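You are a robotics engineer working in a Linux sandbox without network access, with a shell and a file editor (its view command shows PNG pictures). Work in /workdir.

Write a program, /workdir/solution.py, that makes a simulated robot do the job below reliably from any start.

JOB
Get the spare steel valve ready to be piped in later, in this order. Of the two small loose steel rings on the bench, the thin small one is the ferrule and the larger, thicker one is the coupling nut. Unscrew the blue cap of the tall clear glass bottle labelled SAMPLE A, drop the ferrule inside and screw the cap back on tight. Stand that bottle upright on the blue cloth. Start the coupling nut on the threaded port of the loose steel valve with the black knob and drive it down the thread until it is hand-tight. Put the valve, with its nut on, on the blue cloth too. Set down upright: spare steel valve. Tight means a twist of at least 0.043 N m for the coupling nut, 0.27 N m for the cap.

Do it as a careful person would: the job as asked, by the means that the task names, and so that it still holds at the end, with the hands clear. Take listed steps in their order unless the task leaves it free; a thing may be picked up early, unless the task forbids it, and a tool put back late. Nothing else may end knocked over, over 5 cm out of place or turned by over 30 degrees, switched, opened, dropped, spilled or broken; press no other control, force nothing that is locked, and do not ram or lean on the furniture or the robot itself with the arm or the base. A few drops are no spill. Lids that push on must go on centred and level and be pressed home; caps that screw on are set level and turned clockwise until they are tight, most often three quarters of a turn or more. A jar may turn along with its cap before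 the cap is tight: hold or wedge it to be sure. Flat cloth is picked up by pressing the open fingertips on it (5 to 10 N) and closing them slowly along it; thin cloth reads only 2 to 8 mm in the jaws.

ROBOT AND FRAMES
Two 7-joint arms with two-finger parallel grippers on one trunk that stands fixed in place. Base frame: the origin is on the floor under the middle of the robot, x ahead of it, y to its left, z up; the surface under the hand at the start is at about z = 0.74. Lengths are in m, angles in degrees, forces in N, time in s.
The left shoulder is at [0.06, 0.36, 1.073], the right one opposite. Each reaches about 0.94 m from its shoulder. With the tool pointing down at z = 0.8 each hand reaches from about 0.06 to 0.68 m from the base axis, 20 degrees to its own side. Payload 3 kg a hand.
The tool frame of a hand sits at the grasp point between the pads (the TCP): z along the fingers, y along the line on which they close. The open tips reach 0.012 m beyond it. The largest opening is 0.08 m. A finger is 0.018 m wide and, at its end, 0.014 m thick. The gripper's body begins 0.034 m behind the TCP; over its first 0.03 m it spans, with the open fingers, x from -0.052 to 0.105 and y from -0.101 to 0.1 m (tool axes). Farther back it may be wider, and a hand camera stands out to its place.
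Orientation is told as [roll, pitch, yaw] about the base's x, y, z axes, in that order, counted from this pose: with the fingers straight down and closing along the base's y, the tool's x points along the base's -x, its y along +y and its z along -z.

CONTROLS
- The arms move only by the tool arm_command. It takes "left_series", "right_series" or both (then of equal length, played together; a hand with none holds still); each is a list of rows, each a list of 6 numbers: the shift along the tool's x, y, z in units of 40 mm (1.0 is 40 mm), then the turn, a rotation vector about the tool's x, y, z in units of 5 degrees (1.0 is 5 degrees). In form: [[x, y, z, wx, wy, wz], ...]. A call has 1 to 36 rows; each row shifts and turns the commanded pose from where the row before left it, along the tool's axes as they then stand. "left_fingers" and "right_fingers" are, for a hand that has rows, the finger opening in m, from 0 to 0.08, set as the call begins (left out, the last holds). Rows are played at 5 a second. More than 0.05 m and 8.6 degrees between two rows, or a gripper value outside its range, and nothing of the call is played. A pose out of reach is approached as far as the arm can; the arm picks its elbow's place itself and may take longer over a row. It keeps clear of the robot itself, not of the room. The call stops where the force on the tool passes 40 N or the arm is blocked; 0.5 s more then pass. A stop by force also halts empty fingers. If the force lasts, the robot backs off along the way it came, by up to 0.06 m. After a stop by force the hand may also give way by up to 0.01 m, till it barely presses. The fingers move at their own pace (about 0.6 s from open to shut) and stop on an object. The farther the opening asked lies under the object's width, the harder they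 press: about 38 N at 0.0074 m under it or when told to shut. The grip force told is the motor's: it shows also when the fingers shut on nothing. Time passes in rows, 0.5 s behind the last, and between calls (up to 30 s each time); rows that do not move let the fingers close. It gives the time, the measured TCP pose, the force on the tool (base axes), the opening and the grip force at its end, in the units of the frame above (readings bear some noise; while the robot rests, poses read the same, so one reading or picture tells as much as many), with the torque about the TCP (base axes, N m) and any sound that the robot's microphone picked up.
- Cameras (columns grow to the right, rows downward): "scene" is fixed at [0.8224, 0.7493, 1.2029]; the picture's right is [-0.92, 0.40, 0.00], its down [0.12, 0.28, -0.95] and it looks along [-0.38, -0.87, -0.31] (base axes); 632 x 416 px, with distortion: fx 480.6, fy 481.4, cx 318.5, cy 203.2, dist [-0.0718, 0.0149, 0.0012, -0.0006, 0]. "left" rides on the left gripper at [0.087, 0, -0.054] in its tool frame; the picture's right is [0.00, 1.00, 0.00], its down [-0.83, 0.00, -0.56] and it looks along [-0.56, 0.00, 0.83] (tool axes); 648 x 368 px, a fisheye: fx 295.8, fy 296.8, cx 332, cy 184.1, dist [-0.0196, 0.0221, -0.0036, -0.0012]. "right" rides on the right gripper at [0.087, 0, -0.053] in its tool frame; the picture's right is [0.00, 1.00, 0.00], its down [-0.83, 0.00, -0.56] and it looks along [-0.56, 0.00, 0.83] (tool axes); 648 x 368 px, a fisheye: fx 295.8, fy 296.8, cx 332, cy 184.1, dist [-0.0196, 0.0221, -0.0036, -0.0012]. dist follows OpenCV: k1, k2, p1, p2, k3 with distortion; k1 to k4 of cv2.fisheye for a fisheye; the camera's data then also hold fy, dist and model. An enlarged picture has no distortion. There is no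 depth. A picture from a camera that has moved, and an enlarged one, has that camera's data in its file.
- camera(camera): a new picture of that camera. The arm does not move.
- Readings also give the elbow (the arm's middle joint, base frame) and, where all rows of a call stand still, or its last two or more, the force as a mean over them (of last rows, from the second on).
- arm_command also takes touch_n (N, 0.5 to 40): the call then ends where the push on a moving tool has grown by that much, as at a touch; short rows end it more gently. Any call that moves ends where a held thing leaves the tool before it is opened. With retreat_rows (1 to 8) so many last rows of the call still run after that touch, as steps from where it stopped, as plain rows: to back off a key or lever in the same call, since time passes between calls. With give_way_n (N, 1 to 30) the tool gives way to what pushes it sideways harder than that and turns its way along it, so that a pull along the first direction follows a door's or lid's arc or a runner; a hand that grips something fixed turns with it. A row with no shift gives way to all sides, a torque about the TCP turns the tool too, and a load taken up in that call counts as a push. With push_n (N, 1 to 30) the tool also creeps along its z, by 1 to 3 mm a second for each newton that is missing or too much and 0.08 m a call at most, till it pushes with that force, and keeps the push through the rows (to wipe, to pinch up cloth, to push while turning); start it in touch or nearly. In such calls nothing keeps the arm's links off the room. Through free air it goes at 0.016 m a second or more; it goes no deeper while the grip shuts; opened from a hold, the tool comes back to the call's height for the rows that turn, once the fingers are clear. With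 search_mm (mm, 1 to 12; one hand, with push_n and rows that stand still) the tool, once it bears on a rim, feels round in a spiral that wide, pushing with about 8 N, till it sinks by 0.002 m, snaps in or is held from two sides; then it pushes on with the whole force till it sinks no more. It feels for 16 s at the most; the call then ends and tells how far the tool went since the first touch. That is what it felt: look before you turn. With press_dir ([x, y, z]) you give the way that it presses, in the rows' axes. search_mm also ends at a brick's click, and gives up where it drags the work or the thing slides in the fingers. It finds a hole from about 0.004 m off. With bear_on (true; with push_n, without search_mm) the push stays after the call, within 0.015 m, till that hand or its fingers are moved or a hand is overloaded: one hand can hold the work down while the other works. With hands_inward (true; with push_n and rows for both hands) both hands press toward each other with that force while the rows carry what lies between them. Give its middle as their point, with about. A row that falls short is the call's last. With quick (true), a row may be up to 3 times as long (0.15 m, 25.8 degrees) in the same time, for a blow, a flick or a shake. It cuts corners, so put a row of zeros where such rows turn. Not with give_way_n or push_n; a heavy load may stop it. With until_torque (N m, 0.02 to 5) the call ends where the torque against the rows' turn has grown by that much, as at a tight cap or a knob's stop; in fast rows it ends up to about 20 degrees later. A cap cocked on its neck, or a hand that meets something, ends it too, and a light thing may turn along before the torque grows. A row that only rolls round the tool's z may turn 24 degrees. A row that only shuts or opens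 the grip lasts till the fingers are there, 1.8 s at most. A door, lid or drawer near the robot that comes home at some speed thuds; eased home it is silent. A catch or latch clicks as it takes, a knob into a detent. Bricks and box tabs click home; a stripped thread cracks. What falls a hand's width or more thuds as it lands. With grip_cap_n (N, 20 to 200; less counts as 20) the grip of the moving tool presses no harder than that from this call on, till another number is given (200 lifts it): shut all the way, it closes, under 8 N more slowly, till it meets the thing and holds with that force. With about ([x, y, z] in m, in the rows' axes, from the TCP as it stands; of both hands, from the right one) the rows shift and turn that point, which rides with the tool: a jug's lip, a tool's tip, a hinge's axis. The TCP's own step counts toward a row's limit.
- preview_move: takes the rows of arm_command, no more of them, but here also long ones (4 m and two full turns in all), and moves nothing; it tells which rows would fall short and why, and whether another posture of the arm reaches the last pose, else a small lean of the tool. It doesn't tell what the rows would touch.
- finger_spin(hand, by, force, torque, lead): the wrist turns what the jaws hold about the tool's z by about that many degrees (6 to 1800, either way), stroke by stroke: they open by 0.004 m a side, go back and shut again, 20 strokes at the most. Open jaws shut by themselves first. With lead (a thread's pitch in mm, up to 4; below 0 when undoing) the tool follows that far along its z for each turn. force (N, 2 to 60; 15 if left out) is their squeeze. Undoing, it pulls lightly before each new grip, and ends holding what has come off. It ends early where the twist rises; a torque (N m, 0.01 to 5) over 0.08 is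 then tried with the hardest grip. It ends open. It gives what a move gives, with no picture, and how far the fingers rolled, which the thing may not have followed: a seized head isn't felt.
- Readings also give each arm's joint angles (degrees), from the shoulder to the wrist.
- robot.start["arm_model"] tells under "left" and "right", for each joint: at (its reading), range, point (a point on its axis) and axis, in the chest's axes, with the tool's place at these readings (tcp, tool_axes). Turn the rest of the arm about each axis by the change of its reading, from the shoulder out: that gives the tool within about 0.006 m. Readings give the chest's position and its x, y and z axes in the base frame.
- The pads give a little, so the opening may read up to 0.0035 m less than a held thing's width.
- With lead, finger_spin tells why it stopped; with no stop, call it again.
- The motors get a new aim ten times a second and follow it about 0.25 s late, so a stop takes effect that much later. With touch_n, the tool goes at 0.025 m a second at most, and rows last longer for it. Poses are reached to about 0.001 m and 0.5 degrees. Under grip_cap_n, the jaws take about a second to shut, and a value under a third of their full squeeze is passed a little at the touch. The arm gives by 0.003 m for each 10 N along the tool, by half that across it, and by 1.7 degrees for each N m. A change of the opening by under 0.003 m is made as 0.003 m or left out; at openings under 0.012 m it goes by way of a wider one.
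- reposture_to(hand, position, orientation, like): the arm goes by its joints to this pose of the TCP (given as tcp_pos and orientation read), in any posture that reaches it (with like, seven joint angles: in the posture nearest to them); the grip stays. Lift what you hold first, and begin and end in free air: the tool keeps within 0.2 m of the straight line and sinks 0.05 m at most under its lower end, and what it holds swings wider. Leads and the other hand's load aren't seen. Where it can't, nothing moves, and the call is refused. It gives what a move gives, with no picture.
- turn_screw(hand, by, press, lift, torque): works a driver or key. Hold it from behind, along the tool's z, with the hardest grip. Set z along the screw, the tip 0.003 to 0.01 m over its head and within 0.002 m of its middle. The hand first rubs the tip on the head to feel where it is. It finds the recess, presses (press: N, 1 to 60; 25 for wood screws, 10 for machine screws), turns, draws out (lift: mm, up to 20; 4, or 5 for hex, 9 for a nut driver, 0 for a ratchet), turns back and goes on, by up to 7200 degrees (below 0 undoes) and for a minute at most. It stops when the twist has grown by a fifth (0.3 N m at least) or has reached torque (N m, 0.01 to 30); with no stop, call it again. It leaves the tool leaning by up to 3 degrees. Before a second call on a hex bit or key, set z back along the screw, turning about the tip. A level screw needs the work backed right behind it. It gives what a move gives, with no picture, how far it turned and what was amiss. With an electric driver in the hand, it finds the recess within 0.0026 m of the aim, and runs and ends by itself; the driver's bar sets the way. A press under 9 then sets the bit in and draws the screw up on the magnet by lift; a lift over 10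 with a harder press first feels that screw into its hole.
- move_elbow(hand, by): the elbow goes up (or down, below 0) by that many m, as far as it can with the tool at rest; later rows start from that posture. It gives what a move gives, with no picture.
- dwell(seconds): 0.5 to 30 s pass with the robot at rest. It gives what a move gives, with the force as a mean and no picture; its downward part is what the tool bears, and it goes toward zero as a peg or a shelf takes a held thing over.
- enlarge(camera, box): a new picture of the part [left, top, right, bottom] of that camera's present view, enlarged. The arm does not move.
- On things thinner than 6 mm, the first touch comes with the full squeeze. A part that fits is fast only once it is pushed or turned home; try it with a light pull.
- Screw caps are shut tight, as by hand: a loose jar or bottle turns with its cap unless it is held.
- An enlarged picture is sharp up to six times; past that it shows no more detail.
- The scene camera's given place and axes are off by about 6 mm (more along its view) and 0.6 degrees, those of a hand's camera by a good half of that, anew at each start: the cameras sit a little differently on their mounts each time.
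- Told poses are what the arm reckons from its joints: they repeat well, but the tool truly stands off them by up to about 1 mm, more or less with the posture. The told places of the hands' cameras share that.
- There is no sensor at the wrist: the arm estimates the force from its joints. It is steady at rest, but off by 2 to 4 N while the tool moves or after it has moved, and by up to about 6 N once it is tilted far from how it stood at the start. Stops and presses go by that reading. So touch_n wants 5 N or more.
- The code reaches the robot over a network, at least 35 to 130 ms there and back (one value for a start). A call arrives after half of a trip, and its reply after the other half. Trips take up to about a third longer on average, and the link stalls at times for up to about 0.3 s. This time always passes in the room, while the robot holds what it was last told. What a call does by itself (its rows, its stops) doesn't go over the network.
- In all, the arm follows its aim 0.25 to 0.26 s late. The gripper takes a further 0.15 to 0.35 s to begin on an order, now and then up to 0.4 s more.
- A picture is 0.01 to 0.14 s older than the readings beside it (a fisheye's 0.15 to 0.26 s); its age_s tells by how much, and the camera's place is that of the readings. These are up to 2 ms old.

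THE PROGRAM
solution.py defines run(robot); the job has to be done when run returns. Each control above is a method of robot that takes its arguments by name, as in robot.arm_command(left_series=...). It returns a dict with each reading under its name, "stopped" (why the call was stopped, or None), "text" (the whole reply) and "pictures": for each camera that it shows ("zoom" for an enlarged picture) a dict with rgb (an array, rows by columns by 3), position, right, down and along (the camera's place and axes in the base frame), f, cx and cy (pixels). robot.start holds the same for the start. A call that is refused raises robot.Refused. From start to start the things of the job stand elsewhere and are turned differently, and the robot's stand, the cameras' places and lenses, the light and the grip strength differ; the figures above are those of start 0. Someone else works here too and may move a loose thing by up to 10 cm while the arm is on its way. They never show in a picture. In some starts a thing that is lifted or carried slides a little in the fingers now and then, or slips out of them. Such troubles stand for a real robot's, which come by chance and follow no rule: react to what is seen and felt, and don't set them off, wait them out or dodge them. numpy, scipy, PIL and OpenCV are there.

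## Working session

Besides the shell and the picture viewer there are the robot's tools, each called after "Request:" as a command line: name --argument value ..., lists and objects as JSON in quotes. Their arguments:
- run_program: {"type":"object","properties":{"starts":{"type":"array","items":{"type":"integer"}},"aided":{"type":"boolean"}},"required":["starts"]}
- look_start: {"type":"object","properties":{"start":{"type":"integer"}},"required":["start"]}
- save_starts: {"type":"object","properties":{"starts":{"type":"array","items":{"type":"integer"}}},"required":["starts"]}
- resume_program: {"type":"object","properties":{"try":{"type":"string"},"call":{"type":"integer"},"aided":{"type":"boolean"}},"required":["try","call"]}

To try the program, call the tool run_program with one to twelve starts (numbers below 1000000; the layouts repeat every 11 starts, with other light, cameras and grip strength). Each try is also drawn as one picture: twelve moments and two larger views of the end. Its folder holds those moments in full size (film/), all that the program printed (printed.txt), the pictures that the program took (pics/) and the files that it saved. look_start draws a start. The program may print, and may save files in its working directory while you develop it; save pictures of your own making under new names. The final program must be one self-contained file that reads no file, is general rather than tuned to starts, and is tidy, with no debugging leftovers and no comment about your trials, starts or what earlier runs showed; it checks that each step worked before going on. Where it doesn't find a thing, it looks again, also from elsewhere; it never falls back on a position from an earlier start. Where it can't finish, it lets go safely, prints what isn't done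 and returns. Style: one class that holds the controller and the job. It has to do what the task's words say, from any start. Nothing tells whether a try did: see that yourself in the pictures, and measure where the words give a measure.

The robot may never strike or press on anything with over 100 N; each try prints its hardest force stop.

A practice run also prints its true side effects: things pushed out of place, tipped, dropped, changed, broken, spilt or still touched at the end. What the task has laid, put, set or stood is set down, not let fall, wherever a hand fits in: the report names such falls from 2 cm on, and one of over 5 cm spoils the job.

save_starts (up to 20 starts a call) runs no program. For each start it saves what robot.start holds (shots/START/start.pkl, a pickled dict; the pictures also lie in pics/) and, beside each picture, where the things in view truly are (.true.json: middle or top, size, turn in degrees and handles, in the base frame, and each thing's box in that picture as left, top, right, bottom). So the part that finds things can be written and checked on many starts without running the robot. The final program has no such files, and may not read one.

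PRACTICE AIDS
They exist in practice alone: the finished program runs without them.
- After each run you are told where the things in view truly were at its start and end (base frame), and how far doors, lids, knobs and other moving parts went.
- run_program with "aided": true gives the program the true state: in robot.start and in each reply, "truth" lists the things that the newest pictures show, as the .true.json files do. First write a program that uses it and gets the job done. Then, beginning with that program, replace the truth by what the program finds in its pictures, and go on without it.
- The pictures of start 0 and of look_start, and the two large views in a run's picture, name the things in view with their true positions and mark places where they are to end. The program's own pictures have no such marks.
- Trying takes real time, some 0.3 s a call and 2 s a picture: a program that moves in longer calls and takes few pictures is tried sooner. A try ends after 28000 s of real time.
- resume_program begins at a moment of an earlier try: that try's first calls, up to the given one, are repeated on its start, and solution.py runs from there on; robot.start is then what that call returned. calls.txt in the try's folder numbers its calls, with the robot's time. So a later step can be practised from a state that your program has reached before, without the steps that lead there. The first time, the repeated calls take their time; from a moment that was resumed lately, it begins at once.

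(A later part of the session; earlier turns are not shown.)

Request:
run_program --starts '[1,2,4,6,8]' --aided true

```text
start 1: the program ran to its end; ended at 1151 s after 667 calls; force stops 1, the hardest at 71 N; side effects: none; picture: runs/031_start1/film.png
truly, at the start (base frame, m): lab bottle middle [0.49, -0.218, 0.808], turned -128.0 degrees; steel ferrule middle [0.853, -0.144, 0.744], turned 164.0 degrees; wiping cloth middle [0.367, 0.098, 0.741], its own corners [[0.244, 0.224, 0.741], [0.24, -0.015, 0.741], [0.481, -0.022, 0.741], [0.486, 0.217, 0.741]], 100% lying open; spare angle valve middle [0.39, -0.497, 0.79], turned -39.0 degrees; slit foam collar middle [0.715, -0.436, 0.907]; front organiser lid middle [0.647, 0.227, 0.896], turned to -0.0 degrees (shut 0.0, open 100.0); cap middle [0.49, -0.218, 0.869], turned -128.0 degrees; spare valve knob middle [0.346, -0.465, 0.764], turned to -0.0 degrees (shut 0.0, open 180.0); foam pad middle [0.712, -0.434, 0.882]; ultrasonic cleaner lid middle [0.712, -0.446, 0.867], turned to -0.0 degrees (shut 0.0, open 100.0); soapy water tray middle [0.528, -0.45, 0.761], turned -90.0 degrees; second organiser lid middle [0.704, 0.227, 0.896], turned to -0.0 degrees (shut 0.0, open 100.0); third organiser lid middle [0.761, 0.227, 0.896], turned to -0.0 degrees (shut 0.0, open 100.0); measuring jug middle [0.59, -0.7, 0.812], turned -70.0 degrees; ultrasonic cleaner start key middle [0.704, -0.343, 0.815], slid to -0.0 (shut 0.0, open 0.002); lab thermometer middle [0.26, -0.6, 0.745], turned -90.0 degrees
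truly, at the end (base frame, m): lab bottle middle [0.421, 0.152, 0.809], turned -142.0 degrees; steel ferrule middle [0.541, -0.315, 0.744], turned -157.0 degrees; wiping cloth middle [0.367, 0.098, 0.741], its own corners [[0.244, 0.224, 0.741], [0.24, -0.015, 0.741], [0.481, -0.022, 0.741], [0.486, 0.217, 0.741]], 100% lying open; spare angle valve middle [0.323, 0.054, 0.791], turned 147.0 degrees; slit foam collar middle [0.715, -0.436, 0.907]; foam pad middle [0.712, -0.434, 0.882]; ultrasonic cleaner lid middle [0.712, -0.446, 0.867], turned to -0.0 degrees (shut 0.0, open 100.0); soapy water tray middle [0.528, -0.45, 0.761], turned -90.0 degrees; lid middle [0.54, 0.39, 0.829], turned -90.0 degrees; ultrasonic cleaner start key middle [0.704, -0.343, 0.815], slid to -0.0 (shut 0.0, open 0.002); lid middle [0.54, 0.31, 0.829], turned -90.0 degrees; cap middle [0.421, 0.152, 0.87], turned 177.0 degrees; silica gel jar middle [0.54, 0.39, 0.786], turned -90.0 degrees; ultrasonic cleaner middle [0.721, -0.444, 0.802], turned -91.0 degrees; silica sand jar middle [0.54, 0.31, 0.786], turned -90.0 degrees; front organiser lid middle [0.649, 0.229, 0.896], turned to -0.0 degrees (shut 0.0, open 100.0)
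truly, parts that move: front organiser lid turns from 0 (shut) to 100 (open) degrees: -0 at the start, -0 to -0 on the way, -0 at the end; spare valve knob turns from 0 (shut) to 180 (open) degrees: -0 at the start, -0 to -0 on the way, 0 at the end; ultrasonic cleaner lid turns from 0 (shut) to 100 (open) degrees: -0 at the start, -0 to -0 on the way, -0 at the end; second organiser lid turns from 0 (shut) to 100 (open) degrees: -0 at the start, -0 to -0 on the way, -0 at the end; third organiser lid turns from 0 (shut) to 100 (open) degrees: -0 at the start, -0 to -0 on the way, -0 at the end; ultrasonic cleaner start key slides from 0 (shut) to 2 (open) mm: -0 at the start, -0 to -0 on the way, -0 at the end; lower rod holder bolt turns from 0 (shut) to 360 (open) degrees: 0 at the start, 0 to 0 on the way, 0 at the end; lower rod holder slides from 0 (shut) to 170 (open) mm: 0 at the start, 0 to 0 on the way, 0 at the end
trouble 155 drop_ferrule injected slip
trouble 223 drop_ferrule the right hand was held up (stopped in row 1 (right hand): the held thing left the tool; the commanded pose is
trouble 282 drop_ferrule the right hand was held up (stopped in row 36 (right hand): the held thing left the tool; the commanded pose i
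trouble 302 drop_ferrule the jaws missed the ferrule
trouble 449 hold_valve injected slip
trouble 530 fit_nut the right hand was held up (stopped in row 14 (right hand): the held thing left the tool; the commanded pose i
Done.

start 2: the program ran to its end; ended at 1087 s after 685 calls; force stops 0; side effects: none; picture: runs/031_start2/film.png
truly, at the start (base frame, m): lab bottle middle [0.513, -0.234, 0.808], turned -14.0 degrees; steel ferrule middle [0.726, -0.148, 0.744], turned -108.0 degrees; wiping cloth middle [0.367, 0.098, 0.741], its own corners [[0.245, 0.224, 0.741], [0.24, -0.015, 0.741], [0.481, -0.022, 0.741], [0.486, 0.217, 0.741]], 100% lying open; spare angle valve middle [0.309, -0.197, 0.79], turned -144.0 degrees; slit foam collar middle [0.715, -0.437, 0.907]; foam pad middle [0.712, -0.434, 0.882]; ultrasonic cleaner lid middle [0.712, -0.446, 0.867], turned to -0.0 degrees (shut 0.0, open 100.0); cap middle [0.513, -0.234, 0.869], turned -14.0 degrees; ultrasonic cleaner start key middle [0.704, -0.343, 0.815], slid to -0.0 (shut 0.0, open 0.002); ultrasonic cleaner middle [0.721, -0.444, 0.802], turned -92.0 degrees; soapy water tray middle [0.528, -0.45, 0.761], turned -90.0 degrees; lower rod holder bolt middle [0.937, -0.451, 1.075], turned to 0.0 degrees (shut 0.0, open 360.0); lower rod holder middle [0.937, -0.488, 1.078], slid to 0.0 (shut 0.0, open 0.17); spare lead plug middle [0.734, -0.308, 0.748], turned -90.0 degrees; measuring jug middle [0.59, -0.7, 0.812], turned -70.0 degrees; spare valve knob middle [0.352, -0.162, 0.764], turned to -0.0 degrees (shut 0.0, open 180.0)
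truly, at the end (base frame, m): lab bottle middle [0.422, 0.149, 0.809], turned -23.0 degrees; steel ferrule middle [0.422, 0.149, 0.75], turned -131.0 degrees; wiping cloth middle [0.367, 0.098, 0.741], its own corners [[0.245, 0.224, 0.741], [0.24, -0.015, 0.741], [0.481, -0.022, 0.741], [0.486, 0.217, 0.741]], 100% lying open; spare angle valve middle [0.323, 0.054, 0.791], turned 145.0 degrees; slit foam collar middle [0.715, -0.437, 0.907]; foam pad middle [0.712, -0.434, 0.882]; ultrasonic cleaner lid middle [0.712, -0.446, 0.867], turned to -0.0 degrees (shut 0.0, open 100.0); soapy water tray middle [0.528, -0.45, 0.761], turned -90.0 degrees; lid middle [0.54, 0.39, 0.829], turned -90.0 degrees; ultrasonic cleaner start key middle [0.704, -0.343, 0.815], slid to -0.0 (shut 0.0, open 0.002); lid middle [0.54, 0.31, 0.829], turned -90.0 degrees; cap middle [0.422, 0.149, 0.87], turned -69.0 degrees; ultrasonic cleaner middle [0.721, -0.444, 0.802], turned -92.0 degrees; silica gel jar middle [0.54, 0.39, 0.786], turned -90.0 degrees; silica sand jar middle [0.54, 0.31, 0.786], turned -90.0 degrees; front organiser lid middle [0.647, 0.227, 0.896], turned to -0.0 degrees (shut 0.0, open 100.0)
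truly, parts that move: ultrasonic cleaner lid turns from 0 (shut) to 100 (open) degrees: -0 at the start, -0 to -0 on the way, -0 at the end; ultrasonic cleaner start key slides from 0 (shut) to 2 (open) mm: -0 at the start, -0 to -0 on the way, -0 at the end; lower rod holder bolt turns from 0 (shut) to 360 (open) degrees: 0 at the start, 0 to 0 on the way, 0 at the end; lower rod holder slides from 0 (shut) to 170 (open) mm: 0 at the start, 0 to 0 on the way, 0 at the end; spare valve knob turns from 0 (shut) to 180 (open) degrees: -0 at the start, -0 to -0 on the way, 0 at the end; front organiser lid turns from 0 (shut) to 100 (open) degrees: -0 at the start, -0 to -0 on the way, -0 at the end; second organiser lid turns from 0 (shut) to 100 (open) degrees: -0 at the start, -0 to -0 on the way, -0 at the end; third organiser lid turns from 0 (shut) to 100 (open) degrees: -0 at the start, -0 to -0 on the way, -0 at the end
trouble 279 hold_valve injected slip
trouble 401 fit_nut injected slip
trouble 522 fit_nut the nut is not to be found within reach
Done.

start 4: the program ran to its end; ended at 893 s after 535 calls; force stops 0; side effects: none; picture: runs/031_start4/film.png
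truly, at the start (base frame, m): lab bottle middle [0.504, -0.075, 0.808], turned -55.0 degrees; steel ferrule middle [0.79, -0.121, 0.744], turned 159.0 degrees; wiping cloth middle [0.367, 0.098, 0.741], its own corners [[0.244, 0.224, 0.741], [0.24, -0.015, 0.741], [0.481, -0.022, 0.741], [0.486, 0.217, 0.741]], 100% lying open; spare angle valve middle [0.337, -0.397, 0.79], turned -48.0 degrees; front organiser lid middle [0.647, 0.227, 0.896], turned to -0.0 degrees (shut 0.0, open 100.0); second organiser lid middle [0.704, 0.227, 0.896], turned to -0.0 degrees (shut 0.0, open 100.0); third organiser lid middle [0.761, 0.227, 0.896], turned to -0.0 degrees (shut 0.0, open 100.0); rear organiser lid middle [0.818, 0.227, 0.896], turned to -0.0 degrees (shut 0.0, open 100.0); blank flange middle [0.702, 0.149, 0.834], turned 30.0 degrees; slit foam collar middle [0.715, -0.436, 0.907]; blank flange middle [0.703, 0.201, 0.834], turned -10.0 degrees; blank flange middle [0.701, 0.253, 0.834], turned -50.0 degrees; flange clamp jaw middle [0.769, 0.142, 0.836], turned to -0.0 degrees (shut 0.0, open 110.0); foam pad middle [0.712, -0.434, 0.882]; flange clamp jaw middle [0.767, 0.23, 0.836], turned to -0.0 degrees (shut 0.0, open 110.0); ultrasonic cleaner lid middle [0.712, -0.446, 0.867], turned to -0.0 degrees (shut 0.0, open 100.0)
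truly, at the end (base frame, m): lab bottle middle [0.419, 0.153, 0.809], turned -57.0 degrees; steel ferrule middle [0.419, 0.153, 0.75], turned 148.0 degrees; wiping cloth middle [0.367, 0.098, 0.741], its own corners [[0.244, 0.224, 0.741], [0.24, -0.015, 0.741], [0.481, -0.022, 0.741], [0.486, 0.217, 0.741]], 100% lying open; spare angle valve middle [0.323, 0.054, 0.791], turned 153.0 degrees; slit foam collar middle [0.715, -0.436, 0.907]; foam pad middle [0.712, -0.434, 0.882]; ultrasonic cleaner lid middle [0.712, -0.446, 0.867], turned to -0.0 degrees (shut 0.0, open 100.0); soapy water tray middle [0.528, -0.45, 0.761], turned -90.0 degrees; lid middle [0.54, 0.39, 0.829], turned -90.0 degrees; ultrasonic cleaner start key middle [0.704, -0.343, 0.815], slid to -0.0 (shut 0.0, open 0.002); lid middle [0.54, 0.31, 0.829], turned -90.0 degrees; cap middle [0.419, 0.153, 0.87], turned -99.0 degrees; ultrasonic cleaner middle [0.721, -0.444, 0.802], turned -91.0 degrees; silica gel jar middle [0.54, 0.39, 0.786], turned -90.0 degrees; silica sand jar middle [0.54, 0.31, 0.786], turned -90.0 degrees
truly, parts that move: front organiser lid turns from 0 (shut) to 100 (open) degrees: -0 at the start, -0 to -0 on the way, -0 at the end; second organiser lid turns from 0 (shut) to 100 (open) degrees: -0 at the start, -0 to -0 on the way, -0 at the end; third organiser lid turns from 0 (shut) to 100 (open) degrees: -0 at the start, -0 to -0 on the way, -0 at the end; rear organiser lid turns from 0 (shut) to 100 (open) degrees: -0 at the start, -0 to -0 on the way, -0 at the end; flange clamp jaw turns from 0 (shut) to 110 (open) degrees: -0 at the start, -0 to -0 on the way, -0 at the end; flange clamp jaw turns from 0 (shut) to 110 (open) degrees: -0 at the start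, -0 to -0 on the way, -0 at the end; ultrasonic cleaner lid turns from 0 (shut) to 100 (open) degrees: -0 at the start, -0 to -0 on the way, -0 at the end; ultrasonic cleaner start key slides from 0 (shut) to 2 (open) mm: -0 at the start, -0 to -0 on the way, -0 at the end
trouble 276 hold_valve injected slip
trouble 399 fit_nut the right hand was held up (stopped in row 8 (right hand): the held thing left the tool; the commanded pose is
Done.

start 6: the program ran to its end; ended at 1026 s after 632 calls; force stops 0; side effects: none; picture: runs/031_start6/film.png
truly, at the start (base frame, m): lab bottle middle [0.587, -0.384, 0.808], turned 0.0 degrees; steel ferrule middle [0.731, -0.294, 0.744], turned 78.0 degrees; wiping cloth middle [0.417, -0.052, 0.741], its own corners [[0.294, 0.074, 0.741], [0.29, -0.165, 0.741], [0.531, -0.172, 0.741], [0.536, 0.067, 0.741]], 100% lying open; spare angle valve middle [0.439, -0.269, 0.79], turned 6.0 degrees; front organiser lid middle [0.697, 0.077, 0.896], turned to -0.0 degrees (shut 0.0, open 100.0); second organiser lid middle [0.754, 0.077, 0.896], turned to -0.0 degrees (shut 0.0, open 100.0); lid middle [0.59, 0.16, 0.829], turned -90.0 degrees; third organiser lid middle [0.811, 0.077, 0.896], turned to -0.0 degrees (shut 0.0, open 100.0); cap middle [0.587, -0.384, 0.869], turned 0.0 degrees; lid middle [0.59, 0.24, 0.829], turned -90.0 degrees; silica sand jar middle [0.59, 0.16, 0.786], turned -90.0 degrees; rear organiser lid middle [0.868, 0.077, 0.896], turned to -0.0 degrees (shut 0.0, open 100.0); spare valve knob middle [0.385, -0.278, 0.764], turned to -0.0 degrees (shut 0.0, open 180.0); marker pen middle [0.655, -0.175, 0.749], turned -82.0 degrees; black parts organiser middle [0.823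, 0.077, 0.82], turned -90.0 degrees
truly, at the end (base frame, m): lab bottle middle [0.468, -0.004, 0.809], turned -10.0 degrees; steel ferrule middle [0.469, -0.005, 0.75], turned -142.0 degrees; wiping cloth middle [0.417, -0.052, 0.741], its own corners [[0.294, 0.074, 0.741], [0.29, -0.165, 0.741], [0.531, -0.172, 0.741], [0.536, 0.067, 0.741]], 100% lying open; spare angle valve middle [0.418, -0.441, 0.79], turned 154.0 degrees; spare valve knob middle [0.469, -0.463, 0.764], turned to 0.0 degrees (shut 0.0, open 180.0); cap middle [0.468, -0.004, 0.87], turned -58.0 degrees; slit foam collar middle [0.765, -0.586, 0.907]; ultrasonic cleaner start key middle [0.754, -0.493, 0.815], slid to -0.0 (shut 0.0, open 0.002); soapy water tray middle [0.578, -0.6, 0.761], turned -90.0 degrees; foam pad middle [0.762, -0.584, 0.882]; marker pen middle [0.655, -0.175, 0.749], turned -82.0 degrees
truly, parts that move: front organiser lid turns from 0 (shut) to 100 (open) degrees: -0 at the start, -0 to -0 on the way, -0 at the end; second organiser lid turns from 0 (shut) to 100 (open) degrees: -0 at the start, -0 to -0 on the way, -0 at the end; third organiser lid turns from 0 (shut) to 100 (open) degrees: -0 at the start, -0 to -0 on the way, -0 at the end; rear organiser lid turns from 0 (shut) to 100 (open) degrees: -0 at the start, -0 to -0 on the way, -0 at the end; spare valve knob turns from 0 (shut) to 180 (open) degrees: -0 at the start, -0 to -0 on the way, 0 at the end; ultrasonic cleaner start key slides from 0 (shut) to 2 (open) mm: -0 at the start, -0 to -0 on the way, -0 at the end; ultrasonic cleaner lid turns from 0 (shut) to 100 (open) degrees: -0 at the start, -0 to -0 on the way, -0 at the end; flange clamp jaw turns from 0 (shut) to 110 (open) degrees: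 -0 at the start, -0 to -0 on the way, -0 at the end
trouble 160 drop_ferrule injected slip
trouble 263 drop_ferrule the jaws missed the bottle
trouble 517 hold_valve the left hand fell short
trouble 543 hold_valve the left hand fell short
trouble 569 hold_valve the left hand fell short
trouble 595 hold_valve the left hand fell short
trouble 621 hold_valve the left hand fell short
Stopped: the left hand fell short. Not done: take hold of the valve; screw the nut onto the valve; stand the valve on the cloth; check that the bottle is still on the cloth.

start 8: the program ran to its end; ended at 885 s after 507 calls; force stops 0; side effects: none; picture: runs/031_start8/film.png
truly, at the start (base frame, m): lab bottle middle [0.555, -0.252, 0.808], turned -169.0 degrees; steel ferrule middle [0.787, -0.148, 0.744], turned 24.0 degrees; wiping cloth middle [0.417, 0.148, 0.741], its own corners [[0.295, 0.274, 0.741], [0.29, 0.035, 0.741], [0.531, 0.028, 0.741], [0.536, 0.267, 0.741]], 100% lying open; spare angle valve middle [0.434, -0.324, 0.79], turned -104.0 degrees; front organiser lid middle [0.697, 0.277, 0.896], turned to -0.0 degrees (shut 0.0, open 100.0); cap middle [0.555, -0.252, 0.869], turned -169.0 degrees; second organiser lid middle [0.754, 0.277, 0.896], turned to -0.0 degrees (shut 0.0, open 100.0); lid middle [0.59, 0.36, 0.829], turned -90.0 degrees; third organiser lid middle [0.811, 0.277, 0.896], turned to -0.0 degrees (shut 0.0, open 100.0); marker pen middle [0.655, 0.025, 0.749], turned -82.0 degrees; spare valve knob middle [0.445, -0.27, 0.764], turned to -0.0 degrees (shut 0.0, open 180.0); silica sand jar middle [0.59, 0.36, 0.786], turned -90.0 degrees; slit foam collar middle [0.765, -0.387, 0.907]; rear organiser lid middle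 [0.868, 0.277, 0.896], turned to -0.0 degrees (shut 0.0, open 100.0); lid middle [0.59, 0.44, 0.829], turned -90.0 degrees; foam pad middle [0.762, -0.384, 0.882]
truly, at the end (base frame, m): lab bottle middle [0.469, 0.199, 0.809], turned 171.0 degrees; steel ferrule middle [0.469, 0.199, 0.75], turned -3.0 degrees; wiping cloth middle [0.418, 0.146, 0.741], its own corners [[0.296, 0.268, 0.741], [0.294, 0.03, 0.741], [0.532, 0.029, 0.741], [0.536, 0.267, 0.741]], 100% lying open; spare angle valve middle [0.362, 0.094, 0.791], turned 157.0 degrees; slit foam collar middle [0.765, -0.387, 0.907]; soapy water tray middle [0.578, -0.4, 0.761], turned -90.0 degrees; foam pad middle [0.762, -0.384, 0.882]; cap middle [0.469, 0.199, 0.87], turned 138.0 degrees; ultrasonic cleaner lid middle [0.762, -0.396, 0.867], turned to -0.0 degrees (shut 0.0, open 100.0); lid middle [0.59, 0.44, 0.829], turned -90.0 degrees; lid middle [0.59, 0.36, 0.829], turned -90.0 degrees; ultrasonic cleaner start key middle [0.754, -0.293, 0.815], slid to -0.0 (shut 0.0, open 0.002); lab thermometer middle [0.31, -0.55, 0.745], turned -90.0 degrees; silica gel jar middle [0.59, 0.44, 0.786], turned -90.0 degrees; measuring jug middle [0.64, -0.65, 0.812], turned -70.0 degrees
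truly, parts that move: front organiser lid turns from 0 (shut) to 100 (open) degrees: -0 at the start, -0 to -0 on the way, -0 at the end; second organiser lid turns from 0 (shut) to 100 (open) degrees: -0 at the start, -0 to -0 on the way, -0 at the end; third organiser lid turns from 0 (shut) to 100 (open) degrees: -0 at the start, -0 to -0 on the way, -0 at the end; spare valve knob turns from 0 (shut) to 180 (open) degrees: -0 at the start, -0 to -0 on the way, 0 at the end; rear organiser lid turns from 0 (shut) to 100 (open) degrees: -0 at the start, -0 to -0 on the way, -0 at the end; ultrasonic cleaner lid turns from 0 (shut) to 100 (open) degrees: -0 at the start, -0 to -0 on the way, -0 at the end; ultrasonic cleaner start key slides from 0 (shut) to 2 (open) mm: -0 at the start, -0 to -0 on the way, -0 at the end; lower rod holder slides from 0 (shut) to 170 (open) mm: 0 at the start, 0 to 0 on the way, 0 at the end
trouble 66 hold_bottle injected slip
trouble 423 stand_valve injected slip
Done.
```

```bash
cd /workdir && python ev.py 031 | tail -60; wc -l main.py; ls
```

```text
031_start1 f0.53 b0.4 c0.88 n0.63 v0.31 #155 TROUBLE drop_ferrule ('injected slip'); 0; #223 TROUBLE drop_ferrule (' ( row 1 : the held thing left the tool; the commanded pose ; #282 TROUBLE drop_ferrule (' ( row 36 : the held thing left the tool; the commanded pose; 0; #302 TROUBLE drop_ferrule ('the jaws missed the ferrule'); 564; cap 429; #449 TROUBLE hold_valve ('injected slip'); #456 valve moved [11.3 -3.1]; #469 leaning pic 80 92 False 13 79; #476 leaning pic 82 90 False 13 79; #489 valve slid [0.1 4.1 6.3] tilt 6; #497 valve moved [-2.   9.1]; #530 TROUBLE fit_nut (' ( row 14 : the held thing left the tool; the commanded pose is n; #538 nut moved [24.3  1.8]; nut 532
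031_start2 f0.56 b0.59 c0.85 n0.58 v0.46 1333; cap 432; #279 TROUBLE hold_valve ('injected slip'); #286 valve unseen [0.76]; #401 TROUBLE fit_nut ('injected slip'); #522 TROUBLE fit_nut ('the nut is not to be found within reach'); #531 reposr; nut 552; #669 strai; #671 reposr
031_start4 f0.52 b0.74 c0.85 n0.5 v0.42 1328; cap 428; #276 TROUBLE hold_valve ('injected slip'); #283 valve unseen [0.44]; #328 valve slid [-1.3  4.5  1.8] tilt 11; #339 leaning pic 62 146 False 13 150; #346 leaning pic 64 143 False 13 150; #359 valve slid [1.4 8.4 3.1] tilt 3; #399 TROUBLE fit_nut (' ( row 8 : the held thing left the tool; the commanded pose is no; #407 nut moved [23.9  5.9]; nut 540
031_start6 f0.54 b0.43 v0.55 c0.91 n0.72 #160 TROUBLE drop_ferrule ('injected slip'); 0; #263 TROUBLE drop_ferrule ('the jaws missed the bottle'); #270 bottle unseen [0.1]; 1367; cap 428; #517 TROUBLE hold_valve ('the left hand fell short'); #543 TROUBLE hold_valve ('the left hand fell short'); #569 TROUBLE hold_valve ('the left hand fell short'); #595 TROUBLE hold_valve ('the left hand fell short'); #621 TROUBLE hold_valve ('the left hand fell short')
031_start8 f0.49 b0.74 c0.87 n0.5 v0.38 #66 TROUBLE hold_bottle ('injected slip'); #73 bottle unseen [0.31]; 1280; cap 420; nut 541; #423 TROUBLE stand_valve ('injected slip'); #431 valve unseen [0.07]; #450 leaning pic 76 -37 False 14 -22; #463 valve slid [-3.9 -7.6  3.7] tilt 6; #470 valve moved [-8.1 -7.1]
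1178 main.py
b.sh
base.py
brief.py
cal.py
data.py
dev.py
e1.py
e2.py
e3.py
ed.py
ev.py
fl.py
fs.py
kin.py
kn.py
last.py
lay.py
lg.sh
m2.py
m3.py
m4.py
main.py
maps.py
old
pics
prep.py
runs
sh.py
short.py
shots
sm.sh
solution.py
st.py
start0
t5.py
t6.py
t7.py
top.py
tq.py
util.py
v
x1.py
x2.py
```

```bash
cd /workdir && sed -n 1,420p main.py
```

```text
"""Seals the ferrule in the sample bottle, fits the coupling nut to the valve, and stands both on the cloth.

The right hand looks, carries and turns; the left hand steadies the bottle or the valve from the side.
Parts are recognised by their round edges, in pictures warped to a plan view at the height of each edge.
Lengths are in m, angles in degrees.
"""
import contextlib
import itertools
from types import SimpleNamespace

import cv2
import numpy as np
from scipy import ndimage
from scipy.optimize import least_squares
from scipy.spatial.transform import Rotation

BENCH = 0.74
UP = np.array([0.0, 0.0, 1.0])
FINGERS_DOWN = np.diag([-1.0, 1.0, -1.0])
SHOULDERS = {"left": np.array([0.06, 0.36, 1.073]), "right": np.array([0.06, -0.36, 1.073])}
# Where each arm rests: the TCP, its yaw, and joint angles that leave room both ways.
REST = {"left": (np.array([0.35, 0.45, 1.15]), 0, [-5, -50, -8, 148, -6, 80, -10]),
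        "right": (np.array([0.45, -0.36, 1.1]), 90, [0, -28, 0, 143, 0, 66, -90])}
TRAVEL_HEIGHT = 0.99
HOVER = 0.07
WIDE_OPEN = 0.08
PAD_REACH = 0.007  # how far past the TCP the pads of a leaning hand still pinch a ring safely

# The bench map: a grid in x and y, and the heights at which free room is worked out.
CELL = 0.004
MAP_X = np.arange(0.18, 1.08, CELL)
MAP_Y = np.arange(-0.76, 0.48, CELL)
MAP_SPOTS = np.stack(np.meshgrid(MAP_X, MAP_Y, [BENCH], indexing="ij"), -1)[:, :, 0]
LAYER = 0.008
LAYERS = BENCH + LAYER * np.arange(42)
WHOLE_BENCH = (np.array([0.62, -0.18]), 0.44)

# Poses of the right hand from which the whole bench is seen: x, y, z, yaw, lean.
SURVEY = [(0.44, -0.46, 1.05, 0, 28), (0.44, -0.20, 1.05, 10, 28), (0.42, 0.06, 1.07, 30, 28),
          (0.50, -0.10, 1.04, 90, 20), (0.50, -0.36, 1.04, 90, 20), (0.60, -0.45, 1.10, 170, 30),
          (0.60, -0.20, 1.10, 180, 30), (0.60, 0.05, 1.10, 200, 30), (0.74, -0.10, 1.06, 195, 34),
          (0.76, -0.34, 1.06, 180, 34)]

# The gripper behind its fingers, as boxes in the tool frame: two opposite corners each.
HAND_BOXES = [((-0.03, -0.11, -0.113), (0.03, 0.11, -0.037)), ((0.03, -0.015, -0.09), (0.113, 0.015, -0.042)),
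              ((-0.053, -0.03, -0.087), (-0.03, 0.03, -0.048)), ((-0.04, -0.06, -0.29), (0.04, 0.045, -0.13))]

# Round edges that show from above: radius and height over the bench. A third one shows only from afar.
CAPPED_EDGES = [(0.0234, 0.141)]
MOUTH_EDGES = [(0.0153, 0.136), (0.0184, 0.136)]
CAP_EDGES = [(0.0234, 0.025)]
FERRULE_EDGES = [(0.0078, 0.0075), (0.0122, 0.003)]
NUT_EDGES = [(0.0084, 0.015), (0.0164, 0.015)]
PORT_EDGES = [(0.008, 0.1), (0.0132, 0.1), (0.0235, 0.053)]
FITTED_EDGES = [(0.0084, 0.102), (0.0164, 0.102), (0.0235, 0.053)]


class ValveJob:
    """The controller of both arms, and the job. A step that goes wrong raises RuntimeError and is tried anew."""

    def __init__(self, robot):
        self.robot = robot
        self.state = dict(robot.start)
        self.troubles = (RuntimeError, robot.Refused)
        # match: the least edge score that counts as seen; grip: the TCP's height over the part's foot;
        # width: what the jaws read on it; sink: how far it slips over its thread before it is turned;
        # run: the angle that its thread is long; sweep: the angle of one stroke; torque: the twist that is tight.
        self.bottle = SimpleNamespace(name="bottle", edges=CAPPED_EDGES, match=0.42, radius=0.036, height=0.142,
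                                      grip=0.134, width=0.047)
        self.cap = SimpleNamespace(name="cap", edges=CAP_EDGES, match=0.42, radius=0.024, height=0.026, grip=0.018,
                                   width=0.047, sink=0.016, pitch=0.004, run=405, sweep=110, torque=0.45)
        self.ferrule = SimpleNamespace(name="ferrule", edges=FERRULE_EDGES, match=0.33, radius=0.013, height=0.008,
                                       grip=0.0135, width=0.024)
        self.nut = SimpleNamespace(name="nut", edges=NUT_EDGES, match=0.38, radius=0.017, height=0.015, grip=0.015,
                                   width=0.032, sink=0.009, pitch=0.003, run=520, sweep=70, torque=0.3)
        self.valve = SimpleNamespace(name="valve", edges=PORT_EDGES, match=0.33, radius=0.066, height=0.1,
                                     grip=0.098, width=0.026)
        self.parts = [self.bottle, self.cap, self.ferrule, self.nut, self.valve]
        for part in self.parts:
            part.spot, part.sure = None, False  # where its foot is thought to be, and whether that is proven
        self.held = None        # the part in the right hand
        self.grasp = None       # the pose in which it was taken
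        self.steadied = None    # the part in the left hand
        self.side_hold = None   # how the left hand got there
        self.mount_error = np.zeros(6)
        self.lens = self.view_from(robot.start["pictures"]["right"])
        self.unblocked = self.past_the_hand(self.lens)
        self.hand_points = np.vstack([self.box_points(*corners) for corners in HAND_BOXES])
        self.sheet_drawn = 0.0  # how far the sheet under a ring has been slid
        self.empty_floor = None
        self.front_edge = None  # the x from which on the bench surely bears a part: that of the cloth's near edge
        self.relief = self.bare = self.cloth = self.room = None

    # ------------------------------------------------------------------ geometry

    @staticmethod
    def toward(heading):
        return np.array([np.cos(np.radians(heading)), np.sin(np.radians(heading)), 0.0])

    @staticmethod
    def wrapped(angle, middle=0.0):
        return (angle - middle + 180) % 360 - 180 + middle

    @staticmethod
    def apart(first, second):
        """Distance in plan."""
        return np.linalg.norm((first - second)[..., :2], axis=-1)

    @staticmethod
    def bearing(position, hand="right"):
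        """The heading of a position as seen from a shoulder."""
        offset = position - SHOULDERS[hand]
        return np.degrees(np.arctan2(offset[1], offset[0]))

    @staticmethod
    def orient(yaw, lean=0.0):
        """Tool axes for a yaw, with the fingers swung about their closing line toward the camera's side."""
        return Rotation.from_euler("yz", [lean, yaw], degrees=True).as_matrix() @ FINGERS_DOWN

    def swing_and_yaw(self, position, axes, hand="right"):
        """Splits tool axes into a swing off the vertical and a yaw, counted within the wrist's range."""
        hinge = np.cross(-UP, axes[:, 2])
        size = np.linalg.norm(hinge)
        swing = hinge / max(size, 1e-9) * np.arctan2(size, -axes[2, 2])
        upright = Rotation.from_rotvec(-swing).as_matrix() @ axes @ FINGERS_DOWN
        middle = self.bearing(position) + 45 if hand == "right" else 0.0
        return swing, self.wrapped(np.degrees(np.arctan2(upright[1, 0], upright[0, 0])), middle)

    @staticmethod
    def wrist(position, axes, hand="right"):
        """The middle of the wrist's pitch joint, and the way from the tool's axis to it."""
        flange = position - 0.207 * axes[:, 2]
        inward = SHOULDERS[hand] - flange
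        inward -= inward @ axes[:, 2] * axes[:, 2]
        inward /= np.linalg.norm(inward)
        return flange + 0.088 * inward, inward

    def stretch(self, position, axes, hand="right"):
        """Distance from the shoulder to the wrist; the arm spans from 0.225 to 0.719."""
        return np.linalg.norm(self.wrist(position, axes, hand)[0] - SHOULDERS[hand])

    def strain(self, position, axes):
        """A cost that grows as the right arm comes near to folding up or stretching out."""
        stretch = self.stretch(position, axes)
        return max(0.0, (0.26 - stretch) / 0.025, (stretch - 0.712) / 0.012) ** 2

    @staticmethod
    def box_points(low, high):
        ticks = [np.linspace(a, b, int(abs(b - a) / 0.025) + 2) for a, b in zip(low, high)]
        return np.array(list(itertools.product(*ticks)))

    def hand_shape(self, position, axes, opening, hand="right"):
        """Points that outline the fingers, the gripper and the wrist in a pose."""
        fingers = [(x, side * (opening / 2 + thickness), z) for x in (-0.009, 0.009) for side in (-1, 1)
                   for thickness, z in ((0.014, 0.012), (0.02, -0.01), (0.028, -0.03))]
        middle, inward = self.wrist(position, axes, hand)
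        across = np.cross(axes[:, 2], inward) * (1 if hand == "right" else -1)
        housing = self.box_points((-0.045, -0.056, -0.045), (0.045, 0.13, 0.045))
        return np.vstack([position + np.vstack([fingers, self.hand_points]) @ axes.T,
                          middle + housing @ np.array([inward, across, axes[:, 2]])])

    def part_shape(self, part, foot):
        return foot + part.radius * np.array([self.toward(angle) for angle in range(0, 360, 20)])

    @staticmethod
    def opening_for(part):
        return min(WIDE_OPEN, part.width + 0.028)

    @staticmethod
    def least_lift(part):
        """A low carrying height, at which the fingertips would still pass over the part if it fell."""
        return part.height - part.grip + 0.019

    # ------------------------------------------------------------------ arms

    def call(self, control, **arguments):
        reply = getattr(self.robot, control)(**arguments)
        self.state.update(reply)
        return reply

    def pose(self, hand="right"):
        turn = Rotation.from_euler("xyz", self.state[hand + "_orientation"], degrees=True)
        return np.array(self.state[hand + "_tcp_pos"], float), turn.as_matrix() @ FINGERS_DOWN

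    def yaw(self):
        return self.swing_and_yaw(*self.pose())[1]

    def rows(self, hand, poses, step, turn):
        """The rows that lead from where the hand stands through these poses."""
        position, axes = self.pose(hand)
        rows = []
        for goal, goal_axes in poses:
            start = position
            swing, yaw = self.swing_and_yaw(position, axes, hand)
            goal_swing, goal_yaw = self.swing_and_yaw(goal, goal_axes, hand)
            angle = abs(goal_yaw - yaw) + np.degrees(np.linalg.norm(goal_swing - swing))
            count = max(1, int(np.ceil(max(np.linalg.norm(goal - start) / step, angle / turn))))
            for share in np.arange(1, count + 1) / count:
                next_position = start + share * (goal - start)
                next_axes = (Rotation.from_rotvec(swing + share * (goal_swing - swing)).as_matrix()
                             @ self.orient(yaw + share * (goal_yaw - yaw)))
                spin = Rotation.from_matrix(axes.T @ next_axes).as_rotvec(degrees=True)
                rows.append([*(axes.T @ (next_position - position) / 0.04).tolist(), *(spin / 5).tolist()])
                position, axes = next_position, next_axes
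        return rows

    def play(self, hand, rows, opening=None, **options):
        """Plays rows; gives the reason if they were stopped."""
        if opening is not None:
            options[hand + "_fingers"] = opening
        for first in range(0, len(rows), 36):
            stopped = self.call("arm_command", **{hand + "_series": rows[first:first + 36]}, **options)["stopped"]
            if stopped:
                return stopped
        return None

    def move(self, *poses, hand="right", step=0.04, **options):
        return self.play(hand, self.rows(hand, poses, step, 7.5), **options)

    def go(self, *poses, hand="right", within=0.004, **options):
        """A move that has to arrive; it is corrected while it ends farther off than within."""
        for way in (poses, poses[-1:], poses[-1:]):
            stopped = self.move(*way, hand=hand, **options)
            if stopped:
                raise RuntimeError(f"the {hand} hand was held up ({stopped})")
            miss = np.linalg.norm(self.pose(hand)[0] - poses[-1][0])
            if miss < within:
                return
        if miss > 0.004:
            raise RuntimeError(f"the {hand} hand fell short")

    def reaches(self, *poses, hand="right"):
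        rows = self.rows(hand, poses, 0.1, 25)
        return "fall short" not in self.robot.preview_move(**{hand + "_series": rows[:36]})["text"]

    def grip(self, opening, hand="right", **options):
        self.play(hand, [[0.0] * 6] * 3, opening, **options)
        return self.state[hand + "_grip_width"]

    def holds(self, part):
        return abs(self.state["right_grip_width"] - part.width) < 0.005

    def touch_down(self, lowest):
        """Lowers the right hand gently toward a pose; gives the height at which it bears on something, or None."""
        return self.pose()[0][2] if self.move(lowest, step=0.002, touch_n=5) else None

    def twist(self, angle, rise=0.0, pace=6.0, **options):
        """Turns the right hand clockwise; gives the reason of a stop and how far it got."""
        count = int(np.ceil(abs(angle) / pace))
        before = self.yaw()
        stopped = self.play("right", [[0.0, 0.0, -rise / count / 0.04, 0.0, 0.0, angle / count / 5]] * count,
                            **options)
        return stopped, before - self.yaw()

    def aloft(self, position):
        """The place above a position from which the right hand travels freely."""
        radius = np.clip(self.apart(position, SHOULDERS["right"]), 0.38, 0.76 if position[2] > 1.0 else 0.72)
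        above = SHOULDERS["right"] + radius * self.toward(self.bearing(position))
        above[2] = max(position[2], TRAVEL_HEIGHT)
        return above

    def way_to(self, position, axes):
        here, present = self.pose()
        return [(self.aloft(here), present), (self.aloft(position), axes), (position, axes)]

    def rest(self, hand):
        """Takes a hand to its place of rest, and unwinds the arm there if its joints have drifted."""
        position, yaw, joints = REST[hand]
        way = self.way_to(position, self.orient(yaw)) if hand == "right" else [(position, self.orient(yaw))]
        stopped = self.move(*way, hand=hand)
        if stopped:
            raise RuntimeError(f"the {hand} hand was held up ({stopped})")
        if np.abs(np.subtract(self.state[hand + "_joint angles"], joints)).max() > 30:
            with contextlib.suppress(self.robot.Refused):
                self.call("reposture_to", hand=hand, position=position.tolist(), orientation=[0, 0, yaw], like=joints)

    def elbow_drift(self):
        """How far the right elbow has swung out of the upright plane through shoulder and wrist."""
        aside = self.toward(self.bearing(self.wrist(*self.pose())[0]) + 90)
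        return abs((np.array(self.state["right_elbow"]) - SHOULDERS["right"]) @ aside)

    def straighten(self):
        """Takes the right arm by way of its rest if it has wound itself up or is hemmed in by the left one."""
        position, axes = self.pose()
        upper_roll, lower_roll = np.abs(self.state["right_joint angles"])[[2, 4]]
        if (self.elbow_drift() > 0.1 or max(upper_roll, lower_roll) > 95
                or (self.steadied and not self.reaches((self.aloft(position), axes)))):
            self.rest("right")

    # ------------------------------------------------------------------ pictures

    def view_from(self, picture):
        """A picture of the right hand's camera, with the camera's told place in the tool frame."""
        position, axes = self.pose()
        return SimpleNamespace(
            rgb=picture["rgb"], position=position, axes=axes, mount=(picture["position"] - position) @ axes,
            aim=axes.T @ np.array([picture["right"], picture["down"], picture["along"]], float).T,
            focus=np.array([picture["f"], picture.get("fy", picture["f"])]),
            centre=np.array([picture["cx"], picture["cy"]]),
            fisheye=picture["dist"] if picture.get("model") == "fisheye" else None)

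    def camera_pose(self, view, error=None):
        error = self.mount_error if error is None else error
        return (view.position + view.axes @ (view.mount + error[:3]),
                view.axes @ Rotation.from_rotvec(error[3:]).as_matrix() @ view.aim)

    @staticmethod
    def bulge(view, angle):
        return np.polyval([*view.fisheye[::-1], 1.0], angle ** 2)

    def pixels(self, view, points):
        place, axes = self.camera_pose(view)
        seen = ((points - place) @ axes).astype(np.float32)
        if view.fisheye is None:
            scale = 1 / np.maximum(seen[..., 2], 1e-6)
        else:
            off_axis = np.hypot(seen[..., 0], seen[..., 1]) + 1e-9
            angle = np.minimum(np.arctan2(off_axis, seen[..., 2]), 1.5)
            scale = angle * self.bulge(view, angle) / off_axis
        return (seen[..., :2] * scale[..., None] * view.focus + view.centre).astype(np.float32)

    def rays(self, view, pixels):
        """Directions of a fisheye picture's pixels, in the camera's axes."""
        flat = (pixels - view.centre) / view.focus
        angle = radius = np.linalg.norm(flat, axis=-1, keepdims=True) + 1e-9
        for _ in range(10):
            angle = radius / self.bulge(view, angle)
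        return np.concatenate([flat / radius * np.sin(angle), np.cos(angle)], -1)

    def past_the_hand(self, view):
        """The pixels of a wide picture that the open gripper leaves free."""
        pixels = np.dstack(np.mgrid[:view.rgb.shape[0], :view.rgb.shape[1]][::-1])
        rays = self.rays(view, pixels) @ view.aim.T
        hit = view.mount + rays * (0.02 - view.mount[0]) / np.minimum(rays[..., :1], -1e-6)
        fingers = (hit[..., 2] < 0.012) & (abs(hit[..., 1]) > 0.026) & (abs(hit[..., 1]) < 0.075)
        rim = np.linalg.norm(pixels - view.centre, axis=-1) > 305
        return (~(fingers | (hit[..., 2] < -0.018) | rim)).astype(np.uint8)

    def wide_view(self):
        self.call("dwell", seconds=0.5)
        return self.view_from(self.call("camera", camera="right")["pictures"]["right"])

    def close_view(self, point, reach):
        """An enlarged picture of what lies within reach of a point."""
        self.call("dwell", seconds=0.5)
        self.lens.position, self.lens.axes = self.pose()
        size = np.array(self.lens.rgb.shape[1::-1])
        distance = np.linalg.norm(point - self.camera_pose(self.lens)[0])
        half = int(min(self.lens.focus[0] * reach / distance, size[1] / 2 - 1))
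        middle = np.clip(self.pixels(self.lens, point), half, size - half).astype(int)
        box = [*(middle - half).tolist(), *(middle + half).tolist()]
        return self.view_from(self.call("enlarge", camera="right", box=box)["pictures"]["zoom"])

    def plan_view(self, view, spots, height, image=None):
        """Warps a picture onto a grid of spots, at a height over the bench."""
        image = view.rgb if image is None else image
        return cv2.remap(image, self.pixels(view, spots + height * UP), None, cv2.INTER_LINEAR)

    @staticmethod
    def patch(middle, reach, cell):
        ticks = np.arange(-reach, reach + cell / 2, cell)
        return np.stack(np.meshgrid(middle[0] + ticks, middle[1] + ticks, [BENCH], indexing="ij"), -1)[:, :, 0]

    def calibrate(self, views):
        """Finds how the camera sits on its mount, so that the rays of matching features meet."""
        sift = cv2.SIFT_create(2000, contrastThreshold=0.015)
        features = []
        for view in views:
            points, codes = sift.detectAndCompute(cv2.cvtColor(view.rgb, cv2.COLOR_RGB2GRAY), self.unblocked)
            features.append((self.rays(view, np.array([point.pt for point in points]) - 0.25), codes))
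        pairs = []
        for i, j in itertools.combinations(range(len(views)), 2):
            for best, second in cv2.BFMatcher().knnMatch(features[i][1], features[j][1], 2):
                if best.distance < 0.8 * second.distance:
                    pairs.append((i, j, features[i][0][best.queryIdx], features[j][0][best.trainIdx]))
        first, second, first_rays, second_rays = map(np.array, zip(*pairs))

        def meeting(error):
            places, axes = map(np.array, zip(*[self.camera_pose(view, error) for view in views]))
            a = np.einsum("nij,nj->ni", axes[first], first_rays)
            b = np.einsum("nij,nj->ni", axes[second], second_rays)
            base, normal = places[second] - places[first], np.cross(a, b)
            spread = np.linalg.norm(normal, axis=1) + 1e-9
            normal /= spread[:, None]
            ranges = np.array([np.sum(np.cross(base, ray) * normal, 1) / spread for ray in (b, a)])
            height = places[first, 2] + a[:, 2] * ranges[0]
            plausible = (ranges.min(0) > 0.15) & (ranges.min(0) < 0.9) & (spread > 0.1) & (abs(height - 0.85) < 0.15)
            return np.sum(base * normal, 1) / (np.hypot(*ranges) + 1e-9), plausible

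        error = np.zeros(6)
        for gate, scale in ((0.03, 0.005), (0.008, 0.002), (0.005, 0.0015)):
            miss, used = meeting(error)
            used &= abs(miss) < gate
            if used.sum() < 100:
                raise RuntimeError("the pictures show too little to set up the camera")
            error = least_squares(lambda e: np.r_[meeting(e)[0][used], 0.3 * e[:3], 0.15 * e[3:]], error,
                                  loss="cauchy", f_scale=scale, x_scale=0.01).x
        self.mount_error = error

    # ------------------------------------------------------------------ finding parts

    def edge_score(self, view, edges, spots, blur):
        """For each spot, how evenly all of these round edges show about it."""
        cell = spots[1, 0, 0] - spots[0, 0, 0]
        fields, scores = {}, []
        for radius, height in edges:
            if height not in fields:
                shade = np.log(self.plan_view(view, spots, height).astype(np.float32) + 15)
                shade = cv2.GaussianBlur(shade, (0, 0), blur)
                gx, gy = cv2.Sobel(shade, -1, 1, 0) / 8, cv2.Sobel(shade, -1, 0, 1) / 8
                power = (gx * gx + gy * gy).sum(2) + 0.0022
                fields[height] = (gx * gx - gy * gy).sum(2) / power, (2 * gx * gy).sum(2) / power
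            size = int(radius / cell) + 4
            y, x = np.mgrid[-size:size + 1, -size:size + 1]
            angle = np.arctan2(y, x)
            ring = np.exp(-((np.hypot(x, y) - radius / cell) / 0.99) ** 2)
            sectors = []
            for middle in np.radians(np.arange(0, 360, 60)):
                weight = ring * np.exp(8 * np.cos(angle - middle))
                weight /= weight.sum()
```

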